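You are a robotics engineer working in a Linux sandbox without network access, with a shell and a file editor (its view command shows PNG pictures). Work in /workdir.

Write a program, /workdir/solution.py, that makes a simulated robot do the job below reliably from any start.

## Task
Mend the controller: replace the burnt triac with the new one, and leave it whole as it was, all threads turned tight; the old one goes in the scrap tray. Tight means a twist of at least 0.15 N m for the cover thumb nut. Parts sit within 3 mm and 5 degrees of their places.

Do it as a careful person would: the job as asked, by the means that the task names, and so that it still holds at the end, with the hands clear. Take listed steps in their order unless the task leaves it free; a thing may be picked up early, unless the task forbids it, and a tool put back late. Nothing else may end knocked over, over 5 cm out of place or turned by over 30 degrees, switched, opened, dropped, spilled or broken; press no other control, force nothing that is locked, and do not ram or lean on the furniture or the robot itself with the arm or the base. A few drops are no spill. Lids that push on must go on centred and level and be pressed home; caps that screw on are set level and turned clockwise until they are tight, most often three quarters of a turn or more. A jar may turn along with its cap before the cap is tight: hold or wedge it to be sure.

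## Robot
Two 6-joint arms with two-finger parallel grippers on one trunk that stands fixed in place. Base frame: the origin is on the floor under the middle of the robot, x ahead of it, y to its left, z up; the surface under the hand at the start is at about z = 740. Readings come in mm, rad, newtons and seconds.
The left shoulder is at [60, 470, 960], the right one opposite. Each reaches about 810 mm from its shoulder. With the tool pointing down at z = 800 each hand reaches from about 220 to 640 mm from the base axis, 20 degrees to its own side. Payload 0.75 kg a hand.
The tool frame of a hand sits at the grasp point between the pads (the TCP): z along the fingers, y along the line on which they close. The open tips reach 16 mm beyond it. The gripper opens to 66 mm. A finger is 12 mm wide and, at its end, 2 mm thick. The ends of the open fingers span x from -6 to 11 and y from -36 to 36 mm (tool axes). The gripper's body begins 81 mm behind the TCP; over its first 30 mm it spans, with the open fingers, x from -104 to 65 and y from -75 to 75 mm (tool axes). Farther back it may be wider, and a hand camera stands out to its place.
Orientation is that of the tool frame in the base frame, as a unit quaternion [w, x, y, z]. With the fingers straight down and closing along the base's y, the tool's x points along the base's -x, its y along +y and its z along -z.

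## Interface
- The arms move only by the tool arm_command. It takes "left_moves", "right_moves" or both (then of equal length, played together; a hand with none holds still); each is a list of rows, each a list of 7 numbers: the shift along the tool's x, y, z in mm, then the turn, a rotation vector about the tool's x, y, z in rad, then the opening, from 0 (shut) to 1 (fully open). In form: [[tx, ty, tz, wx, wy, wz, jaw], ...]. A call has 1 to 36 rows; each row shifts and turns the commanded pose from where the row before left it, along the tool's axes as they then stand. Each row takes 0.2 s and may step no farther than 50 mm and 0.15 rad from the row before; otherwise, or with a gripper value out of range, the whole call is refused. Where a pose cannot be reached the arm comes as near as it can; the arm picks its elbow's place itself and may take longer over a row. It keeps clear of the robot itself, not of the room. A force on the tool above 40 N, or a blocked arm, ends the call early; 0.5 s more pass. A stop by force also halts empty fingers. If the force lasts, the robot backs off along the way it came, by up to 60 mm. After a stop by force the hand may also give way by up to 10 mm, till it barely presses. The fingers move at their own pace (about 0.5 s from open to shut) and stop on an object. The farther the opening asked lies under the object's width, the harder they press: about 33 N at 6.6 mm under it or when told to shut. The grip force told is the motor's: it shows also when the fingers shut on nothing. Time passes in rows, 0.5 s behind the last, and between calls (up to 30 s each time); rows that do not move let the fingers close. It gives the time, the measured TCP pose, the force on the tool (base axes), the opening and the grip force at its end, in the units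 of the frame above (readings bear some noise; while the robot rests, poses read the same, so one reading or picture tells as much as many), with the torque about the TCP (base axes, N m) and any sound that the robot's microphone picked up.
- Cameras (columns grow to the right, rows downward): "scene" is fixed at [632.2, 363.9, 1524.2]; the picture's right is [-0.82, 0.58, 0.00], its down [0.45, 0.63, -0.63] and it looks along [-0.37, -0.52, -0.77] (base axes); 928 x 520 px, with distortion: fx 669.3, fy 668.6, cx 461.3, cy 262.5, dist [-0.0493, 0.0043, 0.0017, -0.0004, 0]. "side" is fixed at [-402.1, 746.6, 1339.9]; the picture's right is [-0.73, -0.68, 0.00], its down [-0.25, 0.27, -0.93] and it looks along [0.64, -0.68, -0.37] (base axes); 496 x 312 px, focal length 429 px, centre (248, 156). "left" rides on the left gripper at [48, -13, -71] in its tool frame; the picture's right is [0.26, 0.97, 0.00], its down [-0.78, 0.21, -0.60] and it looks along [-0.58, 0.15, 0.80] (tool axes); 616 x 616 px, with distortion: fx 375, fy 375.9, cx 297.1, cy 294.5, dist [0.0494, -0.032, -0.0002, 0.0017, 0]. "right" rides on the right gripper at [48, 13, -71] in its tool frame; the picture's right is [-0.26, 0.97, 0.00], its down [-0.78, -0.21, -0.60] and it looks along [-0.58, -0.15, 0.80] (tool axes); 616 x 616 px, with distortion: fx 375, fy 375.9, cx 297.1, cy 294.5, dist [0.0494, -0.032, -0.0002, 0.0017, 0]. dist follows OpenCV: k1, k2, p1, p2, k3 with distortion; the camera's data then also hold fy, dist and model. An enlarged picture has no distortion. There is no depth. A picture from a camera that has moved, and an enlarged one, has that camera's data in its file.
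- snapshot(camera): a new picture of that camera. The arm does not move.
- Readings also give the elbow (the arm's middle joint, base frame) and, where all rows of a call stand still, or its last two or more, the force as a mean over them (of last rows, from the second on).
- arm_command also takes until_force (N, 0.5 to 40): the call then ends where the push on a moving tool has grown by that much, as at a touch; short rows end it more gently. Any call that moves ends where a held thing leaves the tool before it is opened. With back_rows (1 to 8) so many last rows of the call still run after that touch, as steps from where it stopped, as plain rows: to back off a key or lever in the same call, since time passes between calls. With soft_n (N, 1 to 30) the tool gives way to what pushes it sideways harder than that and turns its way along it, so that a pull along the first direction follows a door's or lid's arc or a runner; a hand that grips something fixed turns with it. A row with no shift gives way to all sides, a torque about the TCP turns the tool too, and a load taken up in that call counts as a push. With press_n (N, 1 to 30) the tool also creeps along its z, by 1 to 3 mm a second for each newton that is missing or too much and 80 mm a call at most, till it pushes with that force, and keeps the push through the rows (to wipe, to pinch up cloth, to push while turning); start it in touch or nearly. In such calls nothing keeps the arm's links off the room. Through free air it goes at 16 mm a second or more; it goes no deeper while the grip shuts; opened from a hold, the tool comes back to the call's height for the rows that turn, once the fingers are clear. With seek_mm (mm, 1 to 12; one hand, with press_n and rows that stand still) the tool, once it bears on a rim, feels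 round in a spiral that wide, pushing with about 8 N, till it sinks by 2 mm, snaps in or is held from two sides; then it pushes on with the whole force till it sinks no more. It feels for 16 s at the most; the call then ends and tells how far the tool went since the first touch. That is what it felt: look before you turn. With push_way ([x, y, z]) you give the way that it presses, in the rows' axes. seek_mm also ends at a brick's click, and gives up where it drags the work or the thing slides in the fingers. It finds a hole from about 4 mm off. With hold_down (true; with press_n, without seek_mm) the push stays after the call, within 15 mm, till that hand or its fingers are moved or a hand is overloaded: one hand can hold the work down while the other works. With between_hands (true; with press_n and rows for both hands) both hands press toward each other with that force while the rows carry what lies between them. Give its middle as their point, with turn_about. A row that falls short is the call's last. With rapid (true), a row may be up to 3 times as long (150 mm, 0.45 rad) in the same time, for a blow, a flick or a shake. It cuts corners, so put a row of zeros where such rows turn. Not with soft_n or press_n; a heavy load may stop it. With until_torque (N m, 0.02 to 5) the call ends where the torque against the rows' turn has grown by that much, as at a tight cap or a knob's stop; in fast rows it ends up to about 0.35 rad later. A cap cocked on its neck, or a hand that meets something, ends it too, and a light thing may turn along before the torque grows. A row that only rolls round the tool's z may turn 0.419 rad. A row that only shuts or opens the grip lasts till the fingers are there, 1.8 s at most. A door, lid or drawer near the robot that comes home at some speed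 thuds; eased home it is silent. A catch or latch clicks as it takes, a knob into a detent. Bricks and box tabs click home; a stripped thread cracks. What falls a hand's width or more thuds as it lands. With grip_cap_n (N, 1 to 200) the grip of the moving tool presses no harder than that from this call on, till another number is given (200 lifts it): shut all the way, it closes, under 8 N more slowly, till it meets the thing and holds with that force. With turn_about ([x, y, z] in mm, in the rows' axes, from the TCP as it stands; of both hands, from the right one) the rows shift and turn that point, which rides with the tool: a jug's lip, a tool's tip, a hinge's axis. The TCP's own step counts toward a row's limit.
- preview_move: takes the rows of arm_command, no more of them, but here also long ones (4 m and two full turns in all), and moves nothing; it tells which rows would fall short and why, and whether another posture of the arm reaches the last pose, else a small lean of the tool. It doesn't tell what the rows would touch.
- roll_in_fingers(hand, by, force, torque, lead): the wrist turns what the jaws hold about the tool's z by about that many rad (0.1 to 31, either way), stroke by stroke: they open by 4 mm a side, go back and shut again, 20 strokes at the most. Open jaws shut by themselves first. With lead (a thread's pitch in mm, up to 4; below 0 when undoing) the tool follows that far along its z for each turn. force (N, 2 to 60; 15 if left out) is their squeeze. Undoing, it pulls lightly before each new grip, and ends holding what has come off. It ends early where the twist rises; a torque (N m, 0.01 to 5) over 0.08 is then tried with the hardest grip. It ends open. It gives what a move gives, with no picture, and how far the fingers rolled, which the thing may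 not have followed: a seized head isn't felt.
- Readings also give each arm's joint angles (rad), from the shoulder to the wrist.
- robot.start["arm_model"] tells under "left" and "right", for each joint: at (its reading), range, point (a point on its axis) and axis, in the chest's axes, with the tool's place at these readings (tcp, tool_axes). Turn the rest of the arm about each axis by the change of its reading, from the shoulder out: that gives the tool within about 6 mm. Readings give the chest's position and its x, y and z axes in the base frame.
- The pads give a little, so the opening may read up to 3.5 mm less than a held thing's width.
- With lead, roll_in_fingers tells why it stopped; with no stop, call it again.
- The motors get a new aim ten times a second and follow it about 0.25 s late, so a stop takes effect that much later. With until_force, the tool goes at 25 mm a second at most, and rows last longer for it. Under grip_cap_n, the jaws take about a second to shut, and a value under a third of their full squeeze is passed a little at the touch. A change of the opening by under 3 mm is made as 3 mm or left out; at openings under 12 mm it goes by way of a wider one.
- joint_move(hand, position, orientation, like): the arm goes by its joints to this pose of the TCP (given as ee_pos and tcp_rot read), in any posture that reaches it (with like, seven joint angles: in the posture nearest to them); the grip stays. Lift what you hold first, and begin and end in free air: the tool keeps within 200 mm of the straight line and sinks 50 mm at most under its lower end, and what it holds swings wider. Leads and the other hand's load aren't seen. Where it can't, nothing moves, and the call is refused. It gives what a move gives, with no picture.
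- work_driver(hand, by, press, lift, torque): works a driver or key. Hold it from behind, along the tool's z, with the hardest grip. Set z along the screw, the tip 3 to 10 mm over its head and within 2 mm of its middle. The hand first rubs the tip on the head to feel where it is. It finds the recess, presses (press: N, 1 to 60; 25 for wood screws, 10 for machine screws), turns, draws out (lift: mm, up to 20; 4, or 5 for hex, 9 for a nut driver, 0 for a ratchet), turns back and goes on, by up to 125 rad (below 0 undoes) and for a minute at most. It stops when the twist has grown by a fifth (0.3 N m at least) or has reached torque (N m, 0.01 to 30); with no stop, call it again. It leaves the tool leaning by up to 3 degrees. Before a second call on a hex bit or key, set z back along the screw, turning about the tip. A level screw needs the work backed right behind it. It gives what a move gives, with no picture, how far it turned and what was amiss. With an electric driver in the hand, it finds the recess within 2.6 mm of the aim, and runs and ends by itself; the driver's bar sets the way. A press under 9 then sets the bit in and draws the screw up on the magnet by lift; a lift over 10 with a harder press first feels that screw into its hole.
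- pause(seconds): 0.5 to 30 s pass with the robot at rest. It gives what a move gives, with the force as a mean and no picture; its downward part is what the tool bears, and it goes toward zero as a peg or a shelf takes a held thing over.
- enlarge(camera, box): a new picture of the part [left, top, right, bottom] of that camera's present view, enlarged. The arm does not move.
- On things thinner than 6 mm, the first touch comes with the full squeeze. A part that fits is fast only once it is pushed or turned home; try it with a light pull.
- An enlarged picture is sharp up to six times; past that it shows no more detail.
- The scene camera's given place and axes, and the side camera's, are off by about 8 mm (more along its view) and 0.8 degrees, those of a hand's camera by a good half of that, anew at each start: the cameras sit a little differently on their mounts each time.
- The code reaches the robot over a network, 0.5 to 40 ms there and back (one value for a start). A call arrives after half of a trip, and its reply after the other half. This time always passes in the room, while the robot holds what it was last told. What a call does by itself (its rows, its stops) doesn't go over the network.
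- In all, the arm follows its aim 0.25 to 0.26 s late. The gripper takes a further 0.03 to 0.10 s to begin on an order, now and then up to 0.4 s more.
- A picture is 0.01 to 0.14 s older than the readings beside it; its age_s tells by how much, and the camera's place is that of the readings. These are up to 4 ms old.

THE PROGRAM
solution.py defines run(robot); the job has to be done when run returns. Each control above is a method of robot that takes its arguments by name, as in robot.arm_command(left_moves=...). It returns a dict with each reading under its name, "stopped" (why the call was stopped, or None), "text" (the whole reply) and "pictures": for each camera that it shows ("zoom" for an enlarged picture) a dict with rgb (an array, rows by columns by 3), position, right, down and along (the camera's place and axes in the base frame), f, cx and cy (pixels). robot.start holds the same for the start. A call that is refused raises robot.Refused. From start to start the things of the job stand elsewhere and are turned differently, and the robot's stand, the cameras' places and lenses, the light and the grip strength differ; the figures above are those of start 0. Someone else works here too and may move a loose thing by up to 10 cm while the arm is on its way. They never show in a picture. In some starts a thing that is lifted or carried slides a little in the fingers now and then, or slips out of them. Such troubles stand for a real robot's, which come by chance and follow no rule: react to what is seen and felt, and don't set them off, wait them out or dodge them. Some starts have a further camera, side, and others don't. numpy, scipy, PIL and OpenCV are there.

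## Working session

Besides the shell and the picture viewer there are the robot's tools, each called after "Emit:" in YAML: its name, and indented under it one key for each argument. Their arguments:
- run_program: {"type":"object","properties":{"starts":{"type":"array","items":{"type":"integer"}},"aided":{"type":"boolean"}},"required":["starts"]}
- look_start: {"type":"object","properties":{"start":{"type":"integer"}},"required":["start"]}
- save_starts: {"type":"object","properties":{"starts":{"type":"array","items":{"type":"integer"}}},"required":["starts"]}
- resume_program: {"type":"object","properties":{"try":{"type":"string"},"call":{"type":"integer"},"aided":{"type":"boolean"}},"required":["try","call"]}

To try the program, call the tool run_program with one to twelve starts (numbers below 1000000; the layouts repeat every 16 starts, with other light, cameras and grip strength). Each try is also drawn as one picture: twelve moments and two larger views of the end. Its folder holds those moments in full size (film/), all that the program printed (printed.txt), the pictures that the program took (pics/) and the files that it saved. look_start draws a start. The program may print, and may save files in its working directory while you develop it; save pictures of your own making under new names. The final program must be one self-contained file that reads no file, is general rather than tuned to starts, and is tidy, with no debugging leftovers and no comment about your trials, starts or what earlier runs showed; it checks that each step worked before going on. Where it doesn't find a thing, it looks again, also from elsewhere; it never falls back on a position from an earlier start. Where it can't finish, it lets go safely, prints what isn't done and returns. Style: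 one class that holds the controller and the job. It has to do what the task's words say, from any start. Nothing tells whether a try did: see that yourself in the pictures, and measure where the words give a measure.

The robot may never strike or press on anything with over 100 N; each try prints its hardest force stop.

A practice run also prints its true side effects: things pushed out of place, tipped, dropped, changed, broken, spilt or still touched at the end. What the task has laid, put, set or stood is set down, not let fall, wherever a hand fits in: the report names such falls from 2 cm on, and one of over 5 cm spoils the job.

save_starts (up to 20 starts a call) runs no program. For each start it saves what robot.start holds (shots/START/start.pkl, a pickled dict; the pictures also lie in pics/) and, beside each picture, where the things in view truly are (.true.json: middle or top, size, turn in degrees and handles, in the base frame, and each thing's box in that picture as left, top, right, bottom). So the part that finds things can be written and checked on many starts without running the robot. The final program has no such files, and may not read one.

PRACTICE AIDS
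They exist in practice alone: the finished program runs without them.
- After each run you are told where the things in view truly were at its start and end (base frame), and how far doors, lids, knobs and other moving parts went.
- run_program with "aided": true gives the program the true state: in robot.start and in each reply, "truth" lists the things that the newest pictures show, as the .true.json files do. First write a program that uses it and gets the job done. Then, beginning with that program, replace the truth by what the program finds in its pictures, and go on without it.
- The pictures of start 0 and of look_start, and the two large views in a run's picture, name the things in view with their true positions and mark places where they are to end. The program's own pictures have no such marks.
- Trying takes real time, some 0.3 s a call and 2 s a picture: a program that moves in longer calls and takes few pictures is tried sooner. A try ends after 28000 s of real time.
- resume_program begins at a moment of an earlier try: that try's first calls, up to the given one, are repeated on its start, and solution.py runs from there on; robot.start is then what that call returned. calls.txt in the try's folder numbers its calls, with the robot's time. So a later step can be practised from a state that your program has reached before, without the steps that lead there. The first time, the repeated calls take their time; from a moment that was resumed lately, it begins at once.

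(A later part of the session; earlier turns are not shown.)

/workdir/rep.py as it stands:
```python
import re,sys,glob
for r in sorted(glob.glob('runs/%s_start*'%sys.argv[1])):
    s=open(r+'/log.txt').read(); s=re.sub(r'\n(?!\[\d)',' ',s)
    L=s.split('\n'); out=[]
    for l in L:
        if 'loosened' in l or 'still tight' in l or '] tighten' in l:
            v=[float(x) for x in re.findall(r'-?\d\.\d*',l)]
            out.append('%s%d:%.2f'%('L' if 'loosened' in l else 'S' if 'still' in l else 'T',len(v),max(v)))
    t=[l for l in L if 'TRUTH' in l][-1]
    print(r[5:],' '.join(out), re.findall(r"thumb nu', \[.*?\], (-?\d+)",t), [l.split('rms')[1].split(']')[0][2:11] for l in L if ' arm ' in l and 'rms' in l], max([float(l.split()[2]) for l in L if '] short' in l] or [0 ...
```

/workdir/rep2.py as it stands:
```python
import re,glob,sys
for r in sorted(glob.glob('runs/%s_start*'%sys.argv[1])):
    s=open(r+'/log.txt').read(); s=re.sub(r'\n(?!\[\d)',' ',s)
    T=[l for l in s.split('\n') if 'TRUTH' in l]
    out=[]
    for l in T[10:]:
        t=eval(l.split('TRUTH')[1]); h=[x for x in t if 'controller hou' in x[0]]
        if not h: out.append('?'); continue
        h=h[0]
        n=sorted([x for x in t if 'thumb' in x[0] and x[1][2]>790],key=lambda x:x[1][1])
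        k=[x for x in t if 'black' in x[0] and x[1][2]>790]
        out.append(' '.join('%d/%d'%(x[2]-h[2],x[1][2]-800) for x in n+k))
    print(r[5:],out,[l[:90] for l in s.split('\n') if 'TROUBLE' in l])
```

Emit:
run_program:
  starts: [147,148,149,150,151,152,153,154,155,156,157,158]
  aided: true

```text
start 147: the program ran to its end; ended at 976 s after 821 calls; force stops 0; side effects: none; picture: runs/068_start147/film.png
truly, at the start (base frame, mm): cream cover middle [444.0, -97.0, 790.0], turned -90.0 degrees; triac middle [303.0, 65.0, 759.0], turned 28.0 degrees; cover thumb nut middle [444.0, -31.0, 801.0], turned -90.0 degrees; cover thumb nut middle [444.0, -163.0, 801.0], turned -90.0 degrees; black controller knob middle [444.0, -123.0, 807.0], turned -90.0 degrees; scrap tray top [449.0, 108.0, 755.0], turned -90.0 degrees; controller housing middle [444.0, -97.0, 781.0], turned -90.0 degrees; green project board middle [399.0, -97.0, 751.0], turned -90.0 degrees; scrap tray middle [449.0, 108.0, 760.0], turned -90.0 degrees; controller leaflet middle [697.0, -98.0, 873.0], turned -95.0 degrees
truly, at the end (base frame, mm): cream cover middle [443.0, -100.0, 790.0], turned -90.0 degrees; triac middle [442.0, -69.0, 772.0], turned -90.0 degrees; cover thumb nut middle [442.0, -33.0, 801.0], turned -51.0 degrees; cover thumb nut middle [443.0, -165.0, 801.0], turned -33.0 degrees; black controller knob middle [443.0, -125.0, 807.0], turned -89.0 degrees; burnt triac middle [447.0, 110.0, 766.0], turned -89.0 degrees; scrap tray top [449.0, 108.0, 755.0], turned -90.0 degrees; scrap tray middle [449.0, 108.0, 760.0], turned -90.0 degrees; controller housing middle [443.0, -99.0, 781.0], turned -90.0 degrees; green project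 board middle [400.0, -97.0, 751.0], turned -90.0 degrees; controller leaflet middle [697.0, -98.0, 873.0], turned -95.0 degrees
[821] ALL DONE

start 148: the program ran to its end; ended at 931 s after 773 calls; force stops 0; side effects: none; picture: runs/068_start148/film.png
truly, at the start (base frame, mm): cream cover middle [444.0, -97.0, 790.0], turned -90.0 degrees; triac middle [333.0, 64.0, 759.0], turned 139.0 degrees; cover thumb nut middle [444.0, -31.0, 801.0], turned -90.0 degrees; cover thumb nut middle [444.0, -163.0, 801.0], turned -90.0 degrees; black controller knob middle [444.0, -123.0, 807.0], turned -90.0 degrees; scrap tray top [493.0, 51.0, 755.0], turned -171.0 degrees; scrap tray middle [493.0, 51.0, 760.0], turned -171.0 degrees; controller housing middle [444.0, -97.0, 781.0], turned -90.0 degrees; green project board middle [399.0, -97.0, 751.0], turned -90.0 degrees; controller leaflet middle [705.0, -77.0, 873.0], turned -87.0 degrees
truly, at the end (base frame, mm): cream cover middle [440.0, -99.0, 790.0], turned -89.0 degrees; triac middle [440.0, -70.0, 772.0], turned -90.0 degrees; cover thumb nut middle [440.0, -34.0, 801.0], turned -63.0 degrees; cover thumb nut middle [440.0, -166.0, 801.0], turned -43.0 degrees; black controller knob middle [440.0, -126.0, 807.0], turned -89.0 degrees; burnt triac middle [494.0, 49.0, 766.0], turned -89.0 degrees; scrap tray top [493.0, 51.0, 755.0], turned -171.0 degrees; controller housing middle [440.0, -100.0, 781.0], turned -90.0 degrees; green project board middle [400.0, -97.0, 751.0], turned -90.0 degrees; scrap tray middle [493.0, 51.0, 760.0], turned -171.0 degrees; blue t-shirt middle [603.0, 434.0, 786.0], its own corners (two of the hem, then the upper outer ends) [[561.0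, 336.0, 742.0], [579.0, 368.0, 741.0], [642.0, 337.0, 770.0], [629.0, 338.0, 744.0]], the middle of its top edge [624.0, 493.0, 819.0], 12% lying open; controller leaflet middle [705.0, -77.0, 873.0], turned -87.0 degrees
[773] ALL DONE

start 149: the program ran to its end; ended at 895 s after 771 calls; force stops 0; side effects: none; picture: runs/068_start149/film.png
truly, at the start (base frame, mm): cream cover middle [444.0, -47.0, 790.0], turned -90.0 degrees; triac middle [336.0, 100.0, 759.0], turned -79.0 degrees; cover thumb nut middle [444.0, 19.0, 801.0], turned -90.0 degrees; cover thumb nut middle [444.0, -113.0, 801.0], turned -90.0 degrees; black controller knob middle [444.0, -73.0, 807.0], turned -90.0 degrees; scrap tray top [427.0, 127.0, 755.0], turned -170.0 degrees; scrap tray middle [427.0, 127.0, 760.0], turned -170.0 degrees; controller housing middle [444.0, -47.0, 781.0], turned -90.0 degrees; green project board middle [399.0, -47.0, 751.0], turned -90.0 degrees
truly, at the end (base frame, mm): cream cover middle [439.0, -53.0, 790.0], turned -90.0 degrees; triac middle [438.0, -23.0, 772.0], turned -89.0 degrees; cover thumb nut middle [438.0, 13.0, 801.0], turned -69.0 degrees; cover thumb nut middle [439.0, -119.0, 801.0], turned -38.0 degrees; black controller knob middle [439.0, -79.0, 807.0], turned -90.0 degrees; burnt triac middle [428.0, 126.0, 766.0], turned -89.0 degrees; scrap tray top [427.0, 127.0, 755.0], turned -170.0 degrees; scrap tray middle [427.0, 127.0, 760.0], turned -170.0 degrees; controller housing middle [439.0, -53.0, 781.0], turned -89.0 degrees; green project board middle [399.0, -46.0, 751.0], turned -90.0 degrees; blue t-shirt middle [603.0, 484.0, 786.0], its own corners (two of the hem, then the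 upper outer ends) [[561.0, 386.0, 742.0], [579.0, 418.0, 741.0], [642.0, 387.0, 770.0], [629.0, 388.0, 744.0]], the middle of its top edge [624.0, 543.0, 819.0], 12% lying open
[771] ALL DONE

start 150: the program ran to its end; ended at 948 s after 799 calls; force stops 0; side effects: none; picture: runs/068_start150/film.png
truly, at the start (base frame, mm): cream cover middle [394.0, -47.0, 790.0], turned -90.0 degrees; triac middle [307.0, 161.0, 759.0], turned 17.0 degrees; cover thumb nut middle [394.0, 19.0, 801.0], turned -90.0 degrees; cover thumb nut middle [394.0, -113.0, 801.0], turned -90.0 degrees; black controller knob middle [394.0, -73.0, 807.0], turned -90.0 degrees; scrap tray top [407.0, 110.0, 755.0], turned 165.0 degrees; scrap tray middle [407.0, 110.0, 760.0], turned 165.0 degrees; controller housing middle [394.0, -47.0, 781.0], turned -90.0 degrees; green project board middle [349.0, -47.0, 751.0], turned -90.0 degrees; controller leaflet middle [594.0, -51.0, 873.0], turned -88.0 degrees; blue t-shirt middle [553.0, 485.0, 786.0], its own corners (two of the hem, then the upper outer ends) [[510.0, 387.0, 742.0], [528.0, 418.0, 741.0], [592.0, 388.0, 770.0], [578.0, 389.0, 744.0]], the middle of its top edge [574.0, 543.0, 819.0], 12% lying open
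truly, at the end (base frame, mm): cream cover middle [390.0, -50.0, 790.0], turned -89.0 degrees; triac middle [389.0, -21.0, 772.0], turned -89.0 degrees; cover thumb nut middle [388.0, 15.0, 801.0], turned -45.0 degrees; cover thumb nut middle [390.0, -117.0, 801.0], turned -40.0 degrees; black controller knob middle [389.0, -77.0, 807.0], turned -89.0 degrees; burnt triac middle [407.0, 109.0, 766.0], turned -88.0 degrees; scrap tray top [407.0, 110.0, 755.0], turned 165.0 degrees; scrap tray middle [407.0, 110.0, 760.0], turned 165.0 degrees; controller housing middle [389.0, -51.0, 781.0], turned -89.0 degrees; green project board middle [350.0, -46.0, 751.0], turned -90.0 degrees; controller leaflet middle [594.0, -51.0, 873.0], turned -88.0 degrees; blue t-shirt middle [553.0, 485.0, 786.0], its own corners (two of the hem, then the upper outer ends) [[510.0, 387.0, 742.0], [528.0, 418.0, 741.0], [592.0, 388.0, 770.0], [578.0, 389.0, 744.0]], the middle of its top edge [574.0, 543.0, 819.0], 12% lying open
[799] ALL DONE

start 151: the program ran to its end; ended at 952 s after 791 calls; force stops 0; side effects: none; picture: runs/068_start151/film.png
truly, at the start (base frame, mm): cream cover middle [444.0, -47.0, 790.0], turned -90.0 degrees; triac middle [292.0, 121.0, 759.0], turned -110.0 degrees; cover thumb nut middle [444.0, 19.0, 801.0], turned -90.0 degrees; cover thumb nut middle [444.0, -113.0, 801.0], turned -90.0 degrees; black controller knob middle [444.0, -73.0, 807.0], turned -90.0 degrees; scrap tray top [478.0, 117.0, 755.0], turned 125.0 degrees; scrap tray middle [478.0, 117.0, 760.0], turned 125.0 degrees; green project board middle [399.0, -47.0, 751.0], turned -90.0 degrees; controller housing middle [444.0, -47.0, 781.0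], turned -90.0 degrees; controller leaflet middle [668.0, -35.0, 873.0], turned -92.0 degrees
truly, at the end (base frame, mm): cream cover middle [441.0, -51.0, 790.0], turned -90.0 degrees; triac middle [440.0, -21.0, 772.0], turned -90.0 degrees; cover thumb nut middle [440.0, 15.0, 801.0], turned -73.0 degrees; cover thumb nut middle [440.0, -117.0, 801.0], turned -38.0 degrees; black controller knob middle [440.0, -77.0, 807.0], turned -82.0 degrees; burnt triac middle [477.0, 116.0, 766.0], turned -89.0 degrees; scrap tray top [478.0, 117.0, 755.0], turned 125.0 degrees; scrap tray middle [478.0, 117.0, 760.0], turned 125.0 degrees; controller housing middle [440.0, -51.0, 781.0], turned -90.0 degrees; green project board middle [400.0, -46.0, 751.0], turned -90.0 degrees; blue t-shirt middle [603.0, 484.0, 786.0], its own corners (two of the hem, then the upper outer ends) [[561.0, 386.0, 742.0], [579.0, 418.0, 741.0], [642.0, 387.0, 770.0], [629.0, 388.0, 744.0]], the middle of its top edge [624.0, 543.0, 819.0], 12% lying open; controller leaflet middle [668.0, -35.0, 873.0], turned -92.0 degrees
[791] ALL DONE

start 152: the program ran to its end; ended at 967 s after 806 calls; force stops 0; side effects: none; picture: runs/068_start152/film.png
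truly, at the start (base frame, mm): cream cover middle [444.0, -97.0, 790.0], turned -90.0 degrees; triac middle [301.0, 94.0, 759.0], turned -178.0 degrees; cover thumb nut middle [444.0, -31.0, 801.0], turned -90.0 degrees; cover thumb nut middle [444.0, -163.0, 801.0], turned -90.0 degrees; black controller knob middle [444.0, -123.0, 807.0], turned -90.0 degrees; scrap tray top [407.0, 101.0, 755.0], turned 23.0 degrees; scrap tray middle [407.0, 101.0, 760.0], turned 23.0 degrees; controller housing middle [444.0, -97.0, 781.0], turned -90.0 degrees; green project board middle [399.0, -97.0, 751.0], turned -90.0 degrees; controller leaflet middle [722.0, -104.0, 873.0], turned -91.0 degrees
truly, at the end (base frame, mm): cream cover middle [439.0, -102.0, 790.0], turned -90.0 degrees; triac middle [439.0, -72.0, 772.0], turned -90.0 degrees; cover thumb nut middle [439.0, -36.0, 801.0], turned -77.0 degrees; cover thumb nut middle [439.0, -168.0, 801.0], turned -41.0 degrees; black controller knob middle [439.0, -128.0, 807.0], turned -89.0 degrees; burnt triac middle [405.0, 99.0, 766.0], turned -89.0 degrees; scrap tray top [407.0, 101.0, 755.0], turned 23.0 degrees; scrap tray middle [407.0, 101.0, 760.0], turned 23.0 degrees; controller housing middle [439.0, -102.0, 781.0], turned -90.0 degrees; green project board middle [400.0, -97.0, 751.0], turned -90.0 degrees; blue t-shirt middle [603.0, 434.0, 786.0], its own corners (two of the hem, then the upper outer ends) [[561.0, 336.0, 742.0], [579.0, 368.0, 741.0], [642.0, 337.0, 770.0], [629.0, 338.0, 744.0]], the middle of its top edge [624.0, 493.0, 819.0], 12% lying open; controller leaflet middle [722.0, -104.0, 873.0], turned -91.0 degrees
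[806] ALL DONE

start 153: the program ran to its end; ended at 968 s after 836 calls; force stops 0; side effects: none; picture: runs/068_start153/film.png
truly, at the start (base frame, mm): cream cover middle [444.0, -97.0, 790.0], turned -90.0 degrees; triac middle [309.0, 38.0, 759.0], turned -66.0 degrees; cover thumb nut middle [444.0, -31.0, 801.0], turned -90.0 degrees; cover thumb nut middle [444.0, -163.0, 801.0], turned -90.0 degrees; black controller knob middle [444.0, -123.0, 807.0], turned -90.0 degrees; scrap tray top [394.0, 75.0, 755.0], turned -13.0 degrees; controller housing middle [444.0, -97.0, 781.0], turned -90.0 degrees; green project board middle [399.0, -97.0, 751.0], turned -90.0 degrees; scrap tray middle [394.0, 75.0, 760.0], turned -13.0 degrees; controller leaflet middle [727.0, -96.0, 873.0], turned -91.0 degrees
truly, at the end (base frame, mm): cream cover middle [440.0, -102.0, 790.0], turned -90.0 degrees; triac middle [440.0, -73.0, 772.0], turned -90.0 degrees; cover thumb nut middle [440.0, -37.0, 801.0], turned -75.0 degrees; cover thumb nut middle [441.0, -169.0, 801.0], turned -38.0 degrees; black controller knob middle [440.0, -129.0, 807.0], turned -90.0 degrees; burnt triac middle [393.0, 73.0, 766.0], turned -95.0 degrees; scrap tray top [394.0, 75.0, 755.0], turned -13.0 degrees; scrap tray middle [394.0, 75.0, 760.0], turned -13.0 degrees; controller housing middle [440.0, -103.0, 781.0], turned -90.0 degrees; green project board middle [400.0, -96.0, 751.0], turned -90.0 degrees; blue t-shirt middle [603.0, 434.0, 786.0], its own corners (two of the hem, then the upper outer ends) [[561.0, 336.0, 742.0], [579.0, 368.0, 741.0], [642.0, 337.0, 770.0], [629.0, 338.0, 744.0]], the middle of its top edge [624.0, 493.0,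 819.0], 12% lying open
[396] Trouble: the new triac has shifted in the fingers.
[484] Trouble: the right nut has slipped out of the fingers.
[836] ALL DONE

start 154: the program ran to its end; ended at 944 s after 778 calls; force stops 0; side effects: none; picture: runs/068_start154/film.png
truly, at the start (base frame, mm): cream cover middle [444.0, -97.0, 790.0], turned -90.0 degrees; triac middle [354.0, 81.0, 759.0], turned 124.0 degrees; cover thumb nut middle [444.0, -31.0, 801.0], turned -90.0 degrees; cover thumb nut middle [444.0, -163.0, 801.0], turned -90.0 degrees; black controller knob middle [444.0, -123.0, 807.0], turned -90.0 degrees; scrap tray top [449.0, 108.0, 755.0], turned -90.0 degrees; scrap tray middle [449.0, 108.0, 760.0], turned -90.0 degrees; controller housing middle [444.0, -97.0, 781.0], turned -90.0 degrees; green project board middle [399.0, -97.0, 751.0], turned -90.0 degrees
truly, at the end (base frame, mm): cream cover middle [441.0, -101.0, 790.0], turned -90.0 degrees; triac middle [441.0, -72.0, 772.0], turned -90.0 degrees; cover thumb nut middle [441.0, -36.0, 801.0], turned -38.0 degrees; cover thumb nut middle [441.0, -168.0, 801.0], turned -42.0 degrees; black controller knob middle [441.0, -128.0, 807.0], turned -90.0 degrees; burnt triac middle [448.0, 108.0, 766.0], turned -92.0 degrees; scrap tray top [449.0, 108.0, 755.0], turned -90.0 degrees; scrap tray middle [449.0, 108.0, 760.0], turned -90.0 degrees; controller housing middle [441.0, -102.0, 781.0], turned -90.0 degrees; green project board middle [400.0, -96.0, 751.0], turned -90.0 degrees; blue t-shirt middle [603.0, 434.0, 786.0], its own corners (two of the hem, then the upper outer ends) [[561.0, 336.0, 742.0], [579.0, 368.0, 741.0], [642.0, 337.0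, 770.0], [629.0, 338.0, 744.0]], the middle of its top edge [624.0, 493.0, 819.0], 12% lying open; controller leaflet middle [711.0, -108.0, 873.0], turned -84.0 degrees
[778] ALL DONE

start 155: the program ran to its end; ended at 934 s after 779 calls; force stops 0; side effects: none; picture: runs/068_start155/film.png
truly, at the start (base frame, mm): cream cover middle [444.0, -47.0, 790.0], turned -90.0 degrees; triac middle [307.0, 110.0, 759.0], turned -100.0 degrees; cover thumb nut middle [444.0, 19.0, 801.0], turned -90.0 degrees; cover thumb nut middle [444.0, -113.0, 801.0], turned -90.0 degrees; black controller knob middle [444.0, -73.0, 807.0], turned -90.0 degrees; scrap tray top [449.0, 158.0, 755.0], turned -90.0 degrees; controller housing middle [444.0, -47.0, 781.0], turned -90.0 degrees; green project board middle [399.0, -47.0, 751.0], turned -90.0 degrees; scrap tray middle [449.0, 158.0, 760.0], turned -90.0 degrees; controller leaflet middle [691.0, -39.0, 873.0], turned -80.0 degrees
truly, at the end (base frame, mm): cream cover middle [437.0, -50.0, 790.0], turned -89.0 degrees; triac middle [436.0, -20.0, 772.0], turned -89.0 degrees; cover thumb nut middle [435.0, 16.0, 801.0], turned -68.0 degrees; cover thumb nut middle [438.0, -116.0, 801.0], turned -37.0 degrees; black controller knob middle [437.0, -76.0, 807.0], turned -87.0 degrees; burnt triac middle [448.0, 159.0, 766.0], turned -92.0 degrees; scrap tray top [449.0, 158.0, 755.0], turned -90.0 degrees; scrap tray middle [449.0, 158.0, 760.0], turned -90.0 degrees; controller housing middle [437.0, -50.0, 781.0], turned -89.0 degrees; green project board middle [400.0, -46.0, 751.0], turned -90.0 degrees; blue t-shirt middle [603.0, 484.0, 786.0], its own corners (two of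 the hem, then the upper outer ends) [[561.0, 386.0, 742.0], [579.0, 418.0, 741.0], [642.0, 387.0, 770.0], [629.0, 388.0, 744.0]], the middle of its top edge [624.0, 543.0, 819.0], 12% lying open; controller leaflet middle [691.0, -39.0, 873.0], turned -80.0 degrees
[779] ALL DONE

start 156: the program ran to its end; ended at 935 s after 800 calls; force stops 0; side effects: none; picture: runs/068_start156/film.png
truly, at the start (base frame, mm): cream cover middle [444.0, -47.0, 790.0], turned -90.0 degrees; triac middle [304.0, 71.0, 759.0], turned -17.0 degrees; cover thumb nut middle [444.0, 19.0, 801.0], turned -90.0 degrees; cover thumb nut middle [444.0, -113.0, 801.0], turned -90.0 degrees; black controller knob middle [444.0, -73.0, 807.0], turned -90.0 degrees; scrap tray top [429.0, 139.0, 755.0], turned -85.0 degrees; scrap tray middle [429.0, 139.0, 760.0], turned -85.0 degrees; controller housing middle [444.0, -47.0, 781.0], turned -90.0 degrees; green project board middle [399.0, -47.0, 751.0], turned -90.0 degrees
truly, at the end (base frame, mm): cream cover middle [437.0, -49.0, 790.0], turned -89.0 degrees; triac middle [436.0, -20.0, 772.0], turned -89.0 degrees; cover thumb nut middle [436.0, 16.0, 801.0], turned -41.0 degrees; cover thumb nut middle [438.0, -116.0, 801.0], turned -36.0 degrees; black controller knob middle [437.0, -76.0, 807.0], turned -90.0 degrees; burnt triac middle [429.0, 140.0, 766.0], turned -90.0 degrees; scrap tray top [429.0, 139.0, 755.0], turned -85.0 degrees; scrap tray middle [429.0, 139.0, 760.0], turned -85.0 degrees; controller housing middle [437.0, -50.0, 781.0], turned -89.0 degrees; green project board middle [400.0, -46.0, 751.0], turned -90.0 degrees; blue t-shirt middle [603.0, 484.0, 786.0], its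 own corners (two of the hem, then the upper outer ends) [[561.0, 386.0, 742.0], [579.0, 418.0, 741.0], [642.0, 387.0, 770.0], [629.0, 388.0, 744.0]], the middle of its top edge [624.0, 543.0, 819.0], 12% lying open
[474] Trouble: the right nut sits askew in the fingers.
[800] ALL DONE

start 157: the program ran to its end; ended at 1036 s after 854 calls; force stops 0; side effects: none; picture: runs/068_start157/film.png
truly, at the start (base frame, mm): cream cover middle [444.0, -97.0, 790.0], turned -90.0 degrees; triac middle [299.0, 47.0, 759.0], turned 54.0 degrees; cover thumb nut middle [444.0, -31.0, 801.0], turned -90.0 degrees; cover thumb nut middle [444.0, -163.0, 801.0], turned -90.0 degrees; black controller knob middle [444.0, -123.0, 807.0], turned -90.0 degrees; scrap tray top [435.0, 87.0, 755.0], turned -4.0 degrees; scrap tray middle [435.0, 87.0, 760.0], turned -4.0 degrees; controller housing middle [444.0, -97.0, 781.0], turned -90.0 degrees; green project board middle [399.0, -97.0, 751.0], turned -90.0 degrees; controller leaflet middle [693.0, -85.0, 873.0], turned -91.0 degrees
truly, at the end (base frame, mm): cream cover middle [441.0, -101.0, 790.0], turned -90.0 degrees; triac middle [440.0, -72.0, 772.0], turned -90.0 degrees; cover thumb nut middle [440.0, -36.0, 801.0], turned -33.0 degrees; cover thumb nut middle [441.0, -168.0, 801.0], turned -40.0 degrees; black controller knob middle [441.0, -128.0, 807.0], turned -90.0 degrees; burnt triac middle [435.0, 88.0, 766.0], turned -98.0 degrees; scrap tray top [435.0, 88.0, 755.0], turned -4.0 degrees; scrap tray middle [435.0, 88.0, 760.0], turned -4.0 degrees; controller housing middle [440.0, -102.0, 781.0], turned -90.0 degrees; green project board middle [400.0, -95.0, 751.0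], turned -90.0 degrees; blue t-shirt middle [603.0, 435.0, 786.0], its own corners (two of the hem, then the upper outer ends) [[560.0, 337.0, 742.0], [578.0, 368.0, 741.0], [642.0, 338.0, 770.0], [628.0, 339.0, 744.0]], the middle of its top edge [624.0, 493.0, 819.0], 12% lying open; controller leaflet middle [693.0, -85.0, 873.0], turned -91.0 degrees
[519] Trouble: the right nut is not where it was.
[854] ALL DONE

start 158: the program ran to its end; ended at 944 s after 791 calls; force stops 0; side effects: none; picture: runs/068_start158/film.png
truly, at the start (base frame, mm): cream cover middle [444.0, -97.0, 790.0], turned -90.0 degrees; triac middle [301.0, 50.0, 759.0], turned 62.0 degrees; cover thumb nut middle [444.0, -31.0, 801.0], turned -90.0 degrees; cover thumb nut middle [444.0, -163.0, 801.0], turned -90.0 degrees; black controller knob middle [444.0, -123.0, 807.0], turned -90.0 degrees; scrap tray top [404.0, 120.0, 755.0], turned -109.0 degrees; controller housing middle [444.0, -97.0, 781.0], turned -90.0 degrees; green project board middle [399.0, -97.0, 751.0], turned -90.0 degrees; scrap tray middle [404.0, 120.0, 760.0], turned -109.0 degrees; controller leaflet middle [642.0, -105.0, 873.0], turned -92.0 degrees
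truly, at the end (base frame, mm): cream cover middle [440.0, -101.0, 790.0], turned -89.0 degrees; triac middle [439.0, -71.0, 772.0], turned -90.0 degrees; cover thumb nut middle [439.0, -35.0, 801.0], turned -42.0 degrees; cover thumb nut middle [441.0, -167.0, 801.0], turned -42.0 degrees; black controller knob middle [440.0, -127.0, 807.0], turned -92.0 degrees; scrap tray top [404.0, 120.0, 755.0], turned -109.0 degrees; scrap tray middle [404.0, 120.0, 760.0], turned -109.0 degrees; controller housing middle [440.0, -101.0, 781.0], turned -89.0 degrees; green project board middle [400.0, -96.0, 751.0], turned -90.0 degrees; controller leaflet middle [642.0, -105.0, 873.0], turned -92.0 degrees; blue t-shirt middle [603.0, 434.0, 786.0], its own corners (two of the hem, then the upper outer ends) [[561.0, 336.0, 742.0], [579.0, 368.0, 741.0], [642.0, 337.0, 770.0], [629.0, 338.0, 744.0]], the middle of its top edge [624.0, 493.0, 819.0], 12% lying open
[791] ALL DONE
```

```bash
cd /workdir; python3 rep2.py 068 | cut -c1-150; python3 rep.py 068; for s in 147 148 149 150 151 152 153 154 155 156 157 158; do echo == $s; grep -h "pulled\|touch\|felt\|pushed\|cover down\|farther\|TROUBLE" runs/068_start$s/log.txt | cut -c1-110 | awk '{printf "%s | ", $0} END {print ""}' | sed 's/  */ /g' | cut -c1-1800; done
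```

```text
068_start147 ['61/1', '60/1 40/1', '61/1 40/1 0/7', '61/1 39/1 1/7', '56/1 39/1 1/7', '57/1 39/1 1/7'] []
068_start148 ['49/1', '48/1 28/1', '48/1 28/1 1/7', '49/1 27/1 1/7', '46/1 27/1 1/7', '47/1 27/1 1/7'] []
068_start149 ['51/1', '52/1 21/1', '52/1 21/1 0/7', '52/1 20/1 0/7', '51/1 20/1 0/7', '51/1 20/1 -1/7'] []
068_start150 ['53/1', '53/1 46/1', '53/1 46/1 0/7', '53/1 44/1 0/7', '49/1 44/1 0/7', '49/1 44/1 0/7'] []
068_start151 ['55/1', '55/1 20/1', '55/1 20/1 8/7', '55/1 18/1 8/7', '53/1 17/1 8/7', '52/1 17/1 8/7'] []
068_start152 ['51/1', '52/1 14/1', '51/1 13/1 0/7', '52/1 14/1 1/7', '49/1 14/1 1/7', '49/1 13/1 1/7'] []
068_start153 ['54/1', '53/1 16/1', '53/1 16/1 -1/7', '53/1 14/1 -1/7', '51/1 14/1 -1/7', '52/1 15/1 0/7'] ["[396] TROUBLE Trouble: the new triac has s
068_start154 ['50/1', '50/1 54/1', '50/1 54/1 1/7', '50/1 53/1 1/7', '49/1 53/1 1/7', '48/1 52/1 0/7'] []
068_start155 ['54/1', '54/1 22/1', '54/1 22/1 1/7', '54/1 20/1 1/7', '53/1 21/1 2/7', '52/1 21/1 2/7'] []
068_start156 ['54/1', '55/1 49/1', '55/1 49/1 0/7', '54/1 48/1 -1/7', '53/1 48/1 -1/7', '53/1 48/1 -1/7'] ["[474] TROUBLE Trouble: the right nut sits 
068_start157 ['50/1', '50/1 59/1', '50/1 59/1 0/7', '50/1 57/1 0/7', '50/1 57/1 0/7', '50/1 57/1 0/7'] ["[519] TROUBLE Trouble: the right nut is not w
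068_start158 ['49/1', '49/1 48/1', '49/1 48/1 -3/7', '49/1 47/1 -3/7', '47/1 47/1 -3/7', '47/1 47/1 -3/7'] []
068_start147 L14:0.14 L14:0.19 T6:0.29 T7:0.28 T10:0.30 T3:0.32 ['-51', '-33'] ['1.72 1.44', '0.73 1.29'] 8.222
068_start148 L14:0.17 L13:0.14 T10:0.28 T10:0.30 T2:0.30 T6:0.28 ['-63', '-43'] ['0.65 0.54', '0.24 0.95'] 6.726
068_start149 L15:0.17 L14:0.14 T3:0.29 T4:0.28 T4:0.27 T4:0.28 ['-69', '-38'] ['0.53 0.34', '0.27 0.64'] 6.546
068_start150 L15:0.15 L17:0.18 T11:0.27 T9:0.27 T8:0.30 T5:0.27 ['-45', '-40'] ['0.46 0.31', '0.31 0.41'] 6.001
068_start151 L15:0.20 L14:0.18 T12:0.27 T5:0.28 T6:0.33 T4:0.28 ['-73', '-38'] ['0.85 0.91', '0.29 0.66'] 0
068_start152 L13:0.17 L16:0.21 T2:0.28 T5:0.30 T8:0.30 T5:0.31 ['-77', '-41'] ['0.65 0.64', '0.44 0.28'] 0
068_start153 L17:0.20 L13:0.17 T3:0.28 T9:0.28 T7:0.29 T4:0.33 ['-75', '-38'] ['0.64 0.77', '0.43 0.56'] 6.711
068_start154 L14:0.18 L14:0.19 T3:0.31 T4:0.28 T3:0.27 T6:0.31 ['-38', '-42'] ['0.41 0.52', '0.35 0.23'] 0
068_start155 L15:0.16 L16:0.16 T3:0.28 T5:0.29 T4:0.27 T4:0.30 ['-68', '-37'] ['1.57 1.09', '0.64 0.67'] 0
068_start156 L16:0.14 L15:0.18 T3:0.28 T6:0.28 T5:0.31 T3:0.29 ['-41', '-36'] ['1.03 0.85', '0.54 0.84'] 0
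068_start157 L16:0.18 L16:0.18 T12:0.30 T4:0.29 T4:0.27 T5:0.28 ['-33', '-40'] ['0.21 0.39', '0.11 0.29'] 6.341
068_start158 L15:0.16 L13:0.16 T2:0.30 T7:0.32 T6:0.33 T6:0.29 ['-42', '-42'] ['0.35 0.48', '0.47 0.4 '] 0
== 147
[85] pulled 12 6.553 [-2.5 -4.1 -4.6] 32.300 | [368] pulled 3 7.658 [-0.8 0.2 -1.6] 15.000 | [441] touch [ 0.19 -0.01 1.73 0.12 -0.12 -0.02] | [446] pushed 27 [0.7 0.33 0.89] [-4.2 5.7 23.2] | [471] cover down [ 1. -0.87 19.43 -0.23 -0.06 -0.13] | [472] cover down [-0.68 -0.33 12.12 -0.21 0.13 -0.03] | [473] cover down [-0.03 -0.22 5.55 -0.1 0.17 0.2 ] | [474] cover down [ 0.12 -0.14 2.03 0.03 0.06 0.21] | [475] cover down [ 0.22 -0.13 1.93 0.03 0.06 0.21] | [476] cover down [ 0.22 -0.04 2.04 0.03 0.06 0.21] | [502] touch [-0.08 -0.76 7.08 -0.1 -0. -0.04] | [625] touch [-0.27 0.37 7.35 0.18 0.12 0.1 ] | [728] touch [-0.52 -0.01 8.03 -0.34 0.26 -0.38] | [729] felt [ 0.06 0.55 2.21 -0.44 0.48 -0.89] | [731] pushed 16 [0.19 0.35 0.34] [-6.1 -5.7 24.5] | 
== 148
[84] pulled 9 5.762 [-3.3 -3.3 -5.3] 32.200 | [348] pulled 9 12.584 [ 0.7 0.4 -1.3] 14.800 | [404] touch [ 0.7 0.65 4.27 -0.09 0.2 0.19] | [405] felt [ 0.8 0.28 2.02 0.01 0.51 -0.53] | [407] pushed 16 [0.75 0.2 0.92] [-4.5 8.8 16.9] | [434] cover down [ 1. -0.05 19.26 -0.22 0.42 -0.02] | [435] cover down [ 0.09 -0.54 12.36 -0.14 0.34 -0.02] | [436] cover down [ 0.49 0.07 5.26 -0.1 0.3 -0.03] | [437] cover down [ 0.99 0.81 1.83 -0.02 0.22 -0.03] | [438] cover down [ 1.12 0.9 1.73 -0.04 0.11 -0.09] | [439] cover down [ 1.12 0.9 1.73 -0.04 0.11 -0.09] | [465] touch [ 0.53 0. 6.64 -0.1 0.37 0.15] | [575] touch [ 0.33 0.47 8.11 0.25 -0.06 -0.06] | [686] touch [ 0.6 -0.29 12.92 -0.12 -0.01 0.31] | [687] felt [ 0.32 -0.34 1.99 0.1 0.04 0.13] | [690] pushed 20 [-0.04 -0.29 0.62] [ 0.8 0.3 21.7] | 
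== 149
[84] pulled 6 5.005 [-2.6 -3.5 -2.8] 32.400 | [363] pulled 3 3.395 [ 2. -4. -1.7] 14.800 | [416] touch [-0.27 -0.95 1.46 0.14 0.05 0.01] | [419] pushed 20 [-0.4 -0.31 -0.36] [-2.9 3. 20.8] | [445] cover down [ 0.73 -0.62 20.69 -0.02 -0.04 -0.31] | [446] cover down [-0.56 -0.57 11.54 0.04 0.04 0.15] | [447] cover down [-0.36 0.08 5.26 -0. 0.08 0.03] | [448] cover down [0.34 0.54 1.31 0.04 0.04 0.03] | [449] cover down [ 0.79 1.07 1.12 0.08 0. -0.08] | [450] cover down [0.57 1.18 0.74 0.08 0. 0.03] | [474] touch [-0.31 -1.15 6.14 -0.03 0.07 -0.22] | [475] touch [-0.2 -1.04 6.17 -0.17 0.34 -0.17] | [476] touch [-0.34 -1.03 6.05 -0.05 0.22 -0.17] | [575] touch [-0.04 0.09 6.92 -0.06 -0.09 0.25] | [684] touch [ 0.83 0.47 13.34 -0.03 0.03 -0.21] | [685] felt [ 0.41 -0.63 1.95 0.72 -0.85 -0.31] | [689] pushed 24 [ 0.36 -0.17 0.26] [ 0. -2. 21.1] | 
== 150
[82] pulled 12 5.635 [-0.8 -1.1 -3. ] 32.300 | [357] pulled 3 1.918 [-1. -0.1 -0.3] 14.800 | [427] touch [-0.41 0.41 1.89 0.13 -0.01 0.06] | [432] pushed 27 [-0.31 0.35 0.34] [-1.4 -0.6 27.6] | [459] cover down [ 0.28 -0.36 19.04 -0.15 0.07 0.12] | [460] cover down [ 0.71 0.52 13.38 0. -0.02 0.02] | [461] cover down [ 0.86 0.45 5.16 0.07 -0.12 -0.05] | [462] cover down [ 0.86 0.7 1.1 0.08 -0.11 -0.04] | [463] cover down [ 0.86 0.71 1. 0.08 -0.11 -0.04] | [464] cover down [ 0.86 0.71 1. 0.08 -0.11 -0.04] | [490] touch [-0.55 -0.27 6.58 -0.14 0.13 -0.05] | [604] touch [-0.01 -1.04 6.53 -0.17 0.1 0.07] | [605] touch [-0.04 -0.78 6.55 -0.13 0.07 0.18] | [706] touch [ 0.08 0.36 13.69 0.26 -0.35 -0.17] | [707] felt [-0.65 -0.98 1.63 0.64 -0.6 0.15] | [711] pushed 24 [-0.29 -1.15 0.55] [-2.7 -5.1 23.8] | 
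== 151
[80] pulled 6 4.164 [-1.9 -3.1 -3.5] 32.500 | [358] pulled 12 18.917 [ 0.2 0.6 -2.3] 14.700 | [426] touch [-0.27 0.11 1.96 0.03 -0.16 -0.15] | [431] pushed 27 [-0.36 0.5 0.8 ] [ 0.2 2.3 28.4] | [456] cover down [ 0.41 -0.86 20.39 -0.1 0.08 0.07] | [457] cover down [ 0.43 -0.74 11.18 -0.24 0.19 0.04] | [458] cover down [ 0.66 -0.27 4.36 -0.25 0.18 -0.15] | [459] cover down [ 0.75 0.2 1.24 0.02 0.07 -0.22] | [460] cover down [ 0.99 0.28 1.24 0. -0.05 -0.17] | [461] cover down [ 1.02 0.41 1.14 0.09 -0.12 -0.17] | [487] touch [-0.45 -0.55 6.5 -0.01 0.16 -0.12] | [598] touch [ 0.61 -0.15 6.75 -0.05 0.07 -0.15] | [706] touch [-0.65 -0.26 9.06 0.03 0.26 0.05] | [707] felt [ 0.12 0.34 1.02 -0.57 0.19 0.54] | [709] pushed 16 [ 0.05 0.12 -0.57] [-4.1 -4.5 23.3] | 
== 152
[81] pulled 3 3.393 [-1. -0.8 -1.7] 32.400 | [319] farther 0.073 1.000 0.808 | [377] pulled 6 3.491 [-1.9 3.9 -4.2] 14.900 | [444] touch [ 0.07 -0.08 4.97 -0.25 0.19 -0.36] | [445] felt [-0.02 0.27 1.53 0.03 0.51 -0.31] | [448] pushed 20 [-0.41 0.25 0.61] [-4.8 7.8 22. ] | [476] cover down [ 0.23 0.94 20.96 -0.04 0.55 -0.21] | [477] cover down [-0.09 1.3 11.76 -0.02 0.4 -0.04] | [478] cover down [-0.23 0.95 5.25 -0.02 0.4 -0.04] | [479] cover down [-0.06 1.52 1.65 0.13 0.4 -0.09] | [480] cover down [-0.05 1.5 1.55 0.06 0.32 -0.15] | [481] cover down [-0.05 1.6 1.55 0.06 0.32 -0.15] | [511] touch [-0.04 -0.89 6.25 0.02 0.13 -0.07] | [607] touch [ 0.14 0.04 7.16 0.08 -0.09 0.01] | [714] touch [-0.91 -0.22 9.69 -0.11 0.03 0.13] | [715] felt [-0.19 0.31 1.78 -0.15 0.23 0.54] | [718] pushed 20 [-0.33 0.51 -1.82] [-4.3 -4. 27.3] | 
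== 153
[83] pulled 6 4.719 [-2.3 -2.1 -3.9] 32.300 | [350] pulled 0 3.610 [-1.7 2.9 -2.1] 14.800 | [396] TROUBLE Trouble: the new triac has shifted in the fingers. ['fit_new_triac', 'line_up', 'confirm_hold'] | [433] touch [-0.2 0.86 1.7 -0.08 0.08 -0.23] | [437] pushed 24 [0.35 1.16 0.41] [ 0. 2.3 24.2] | [464] cover down [-0.41 -0.26 20.07 0.02 0.1 0.02] | [465] cover down [-0.01 0.25 13.34 0.02 0.1 0.02] | [466] cover down [-0.32 0.36 5.12 -0.02 0.14 0.14] | [467] cover down [-0.43 0.11 1.39 0.15 -0.27 0.03] | [468] cover down [ 0.43 1.84 1.48 0.28 -0.12 0.03] | [469] cover down [ 0.52 1.73 1.28 0.24 -0.08 0.03] | [484] TROUBLE Trouble: the right nut has slipped out of the fingers. ['<lambda>', 'screw_on', 'start_nut', 'li | [537] touch [-0.71 0.15 6.95 -0.25 -0.12 0.27] | [635] touch [ 1.07 0.3 6.87 0.17 0.1 -0.11] | [636] touch [ 1.13 0.28 6.76 0.09 -0.1 -0.15] | [637] touch [ 1.05 0.28 6.76 0.11 -0.26 0. ] | [744] touch [ 0.55 0.37 12.88 0.22 -0.09 0.1 ] | [745] felt [ 0.61 -0.16 1.9 0.9 -0.28 0.23] | [748] pushed 20 [ 0.44 -0.2 0.67] [-3.3 -3.4 19. ] | 
== 154
[80] pulled 9 5.992 [-1.2 -0.8 -2.5] 32.300 | [349] pulled 3 2.307 [ 0.8 -1.9 -2.7] 14.800 | [422] touch [ 0.16 0. 1.52 -0.22 0.03 0.06] | [426] pushed 24 [0.2 0.19 0.15] [-0.1 1.2 22.4] | [453] cover down [ 0.84 1.3 21.31 -0.11 0.03 -0. ] | [454] cover down [ 1.34 0.84 13.08 -0.07 -0.01 0. ] | [455] cover down [ 0.79 0.41 6.58 -0.15 0.07 0. ] | [456] cover down [ 0.93 0.33 0.97 -0.02 -0.04 0.01] | [457] cover down [ 0.97 0.33 0.96 0.02 -0.08 0.01] | [458] cover down [ 0.97 0.33 0.96 0.02 -0.08 0.01] | [483] touch [ 0.74 1.31 6.69 -0.02 -0.15 0.13] | [484] touch [ 0.68 1.42 6.7 -0.1 -0.07 0.13] | [485] touch [ 0.75 1.45 6.71 0.05 -0.16 0.1 ] | [594] touch [ 0.63 -0.01 7.02 -0.29 0.14 0.35] | [692] touch [ 0.13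 -0.38 9.28 -0.02 0.02 0.27] | [693] felt [ 0.76 0.25 1.76 -0.25 0.11 0.1 ] | [695] pushed 16 [ 0.88 -0.15 0.88] [-4.2 -4.7 21.6] | 
== 155
[85] pulled 6 5.153 [ 0.2 -0.8 -3.2] 32.200 | [363] pulled 6 7.328 [ 0.3 -0.8 -3.2] 14.800 | [429] touch [-0.47 0.91 3.72 -0.1 0.11 -0.23] | [430] felt [-3.19 4.67 2.55 -1.32 -1.76 2.04] | [431] pushed 12 [-2.53 3.33 0.68] [-5.6 5.6 21.6] | [457] cover down [ 0.59 -0.54 20.65 -0.24 -0.04 0.13] | [458] cover down [ 0.18 -0.71 10.91 -0.17 0.04 -0.31] | [459] cover down [-0.55 -1.59 3.74 -0.57 0.37 -0.29] | [460] cover down [ 0.53 -0.3 3.32 -0.17 0.05 -0.41] | [461] cover down [ 0.37 -0.37 2.2 -0.1 0.13 -0.34] | [462] cover down [ 0.38 -0.27 2.2 -0.1 0.13 -0.34] | [490] touch [-1.02 -0.53 6.11 -0.2 0.25 -0.06] | [491] touch [-0.92 -0.54 6.11 -0.2 0.25 -0.06] | [492] touch [-0.92 -0.54 6.11 -0.2 0.25 -0.06] | [592] touch [-1.55 -0.45 6.1 -0.14 0.18 0.11] | [593] touch [-1.42 -0.4 6.14 -0.05 0.11 0.11] | [594] touch [-1.4 -0.41 6.03 -0.1 0.15 0.11] | [692] touch [ 1.24 0.24 14.63 -0.11 -0.13 -0.21] | [693] felt [-1.21 -0.73 0.56 1.06 -1.12 0.45] | [693] pushed 6 [-1.21 -0.73 0.56] [-1. -0.1 3.8] | 
== 156
[83] pulled 9 5.463 [-1.6 -2.9 -3.9] 32.300 | [346] pulled 0 2.206 [ 0. 0.4 -0.7] 15.000 | [397] touch [-0.18 -0.03 0.9 0.33 -0.33 -0.23] | [401] pushed 24 [ 0.35 0.24 -0.1 ] [ 0.7 -1.2 19.3] | [426] cover down [-0.43 -0.77 19.07 -0.1 0.25 -0.34] | [427] cover down [-0.32 -0.08 11.71 0.16 0.03 0.06] | [428] cover down [-0.22 0.19 5.71 -0.15 0.28 0. ] | [429] cover down [ 0.13 0.03 1.68 -0.04 0.06 -0.17] | [430] cover down [ 0.28 0.08 1.47 0.18 -0.12 -0.17] | [431] cover down [ 0.14 0.17 1.58 0.1 -0.05 -0.17] | [459] touch [-0.26 1.3 7. 0.09 -0.06 0.13] | [460] touch [-0.14 1.5 7. 0.13 -0.1 0.19] | [461] touch [-0.12 1.52 7. 0.21 -0.18 0.19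] | [474] TROUBLE Trouble: the right nut sits askew in the fingers. ['<lambda>', 'screw_on', 'start_nut'] | [509] touch [ 0.84 -0.83 6.38 0.09 -0.03 0.3 ] | [510] touch [ 0.97 -0.75 6.37 -0.11 0.18 0.3 ] | [511] touch [ 0.84 -0.81 6.38 0.13 -0.07 0.18] | [608] touch [-1.02 -0.62 7.19 -0.19 0.23 -0.04] | [609] touch [-0.99 -0.51 7.2 -0.1 0.17 -0.04] | [610] touch [-0.94 -0.45 7.2 -0.29 0.3 -0.05] | [715] touch [ 0.43 0.8 14.82 -0.16 -0.1 0.29] | [716] felt [-1.42 -1.23 1.94 2. -1.1 0.23] | [719] pushed 20 [-1.2 -1.01 0.64] [-3.3 -4.6 22.2] | 
== 157
[85] pulled 12 4.026 [-4.1 -4.8 -5.9] 32.000 | [378] pulled 6 2.908 [ 0.1 1.5 -3. ] 14.800 | [444] touch [-0.2 -1.3 1.32 0.15 -0.29 -0.13] | [449] pushed 27 [ 0.04 -0.06 -1.71] [ 2.4 -4.7 22.1] | [476] cover down [ 0.94 0.75 20.36 -0.08 0.18 -0.06] | [477] cover down [ 1.06 0.64 16.65 -0.11 0.06 -0.01] | [478] cover down [ 0.29 0.06 6.25 -0.08 0.18 -0.07] | [479] cover down [ 0.68 0.27 1.13 -0.04 0.14 -0.07] | [480] cover down [ 0.78 0.37 1.03 -0.04 0.14 -0.07] | [481] cover down [ 0.9 0.49 1.02 0.04 0.06 -0.07] | [507] touch [-1.43 -0.54 6.79 0.14 0.31 0.03] | [508] touch [-1.24 -0.43 6.81 -0.14 0.27 0.03] | [509] touch [-1.3 -0.38 6.69 0.05 0.14 -0.12] | [519] TROUBLE Trouble: the right nut is not where it was. ['<lambda>', 'screw_on', 'regrip_nut', 'find_again'] | [663] touch [ 1.14 0.66 7.1 0.07 -0.17 -0.12] | [664] touch [ 1.07 0.69 7.08 0.21 -0.28 0.05] | [665] touch [ 1.17 0.7 7.08 0.21 -0.28 -0.12] | [766] touch [-0.79 -0.41 8.26 -0.03 0.05 0.17] | [767] felt [-0.16 0.27 1.73 -0.51 0.45 0.77] | [769] pushed 16 [-0.13 -0.19 0.08] [-4.3 -4.3 22.7] | 
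== 158
[86] pulled 21 9.863 [-6. -6.7 -7.9] 32.200 | [361] pulled 3 2.962 [-0.5 1.7 -3.6] 14.800 | [428] touch [-0.47 0.12 1.11 0.05 -0.1 -0.35] | [433] pushed 27 [ 0.49 0.47 -1.25] [-5.5 5.3 25.3] | [460] cover down [ 0.65 0.9 21.36 0.06 0.13 -0.11] | [461] cover down [ 1.03 0.24 14. -0.07 -0.1 0.03] | [462] cover down [ 0.64 0.47 7.3 -0.07 -0.02 0.01] | [463] cover down [ 0.96 0.89 1.09 0.1 -0.17 0.01] | [464] cover down [ 1.02 1. 1.09 0.01 -0.09 0.01] | [465] cover down [ 1.03 1.02 1.09 0.1 -0.17 0.01] | [488] touch [-0.63 -0.59 6.63 -0.18 0.23 -0.03] | [591] touch [-0.82 -0.14 6.77 -0.18 0.08 -0.01] | [701] touch [ 0.32 0.15 13.1 -0.09 -0. -0.23] | [702] felt [-0.8 0.1 2.18 0.68 -0.76 -0.09] | [706] pushed 24 [-0.27 0.49 0.42] [-0.1 1.1 23.7] | 
```

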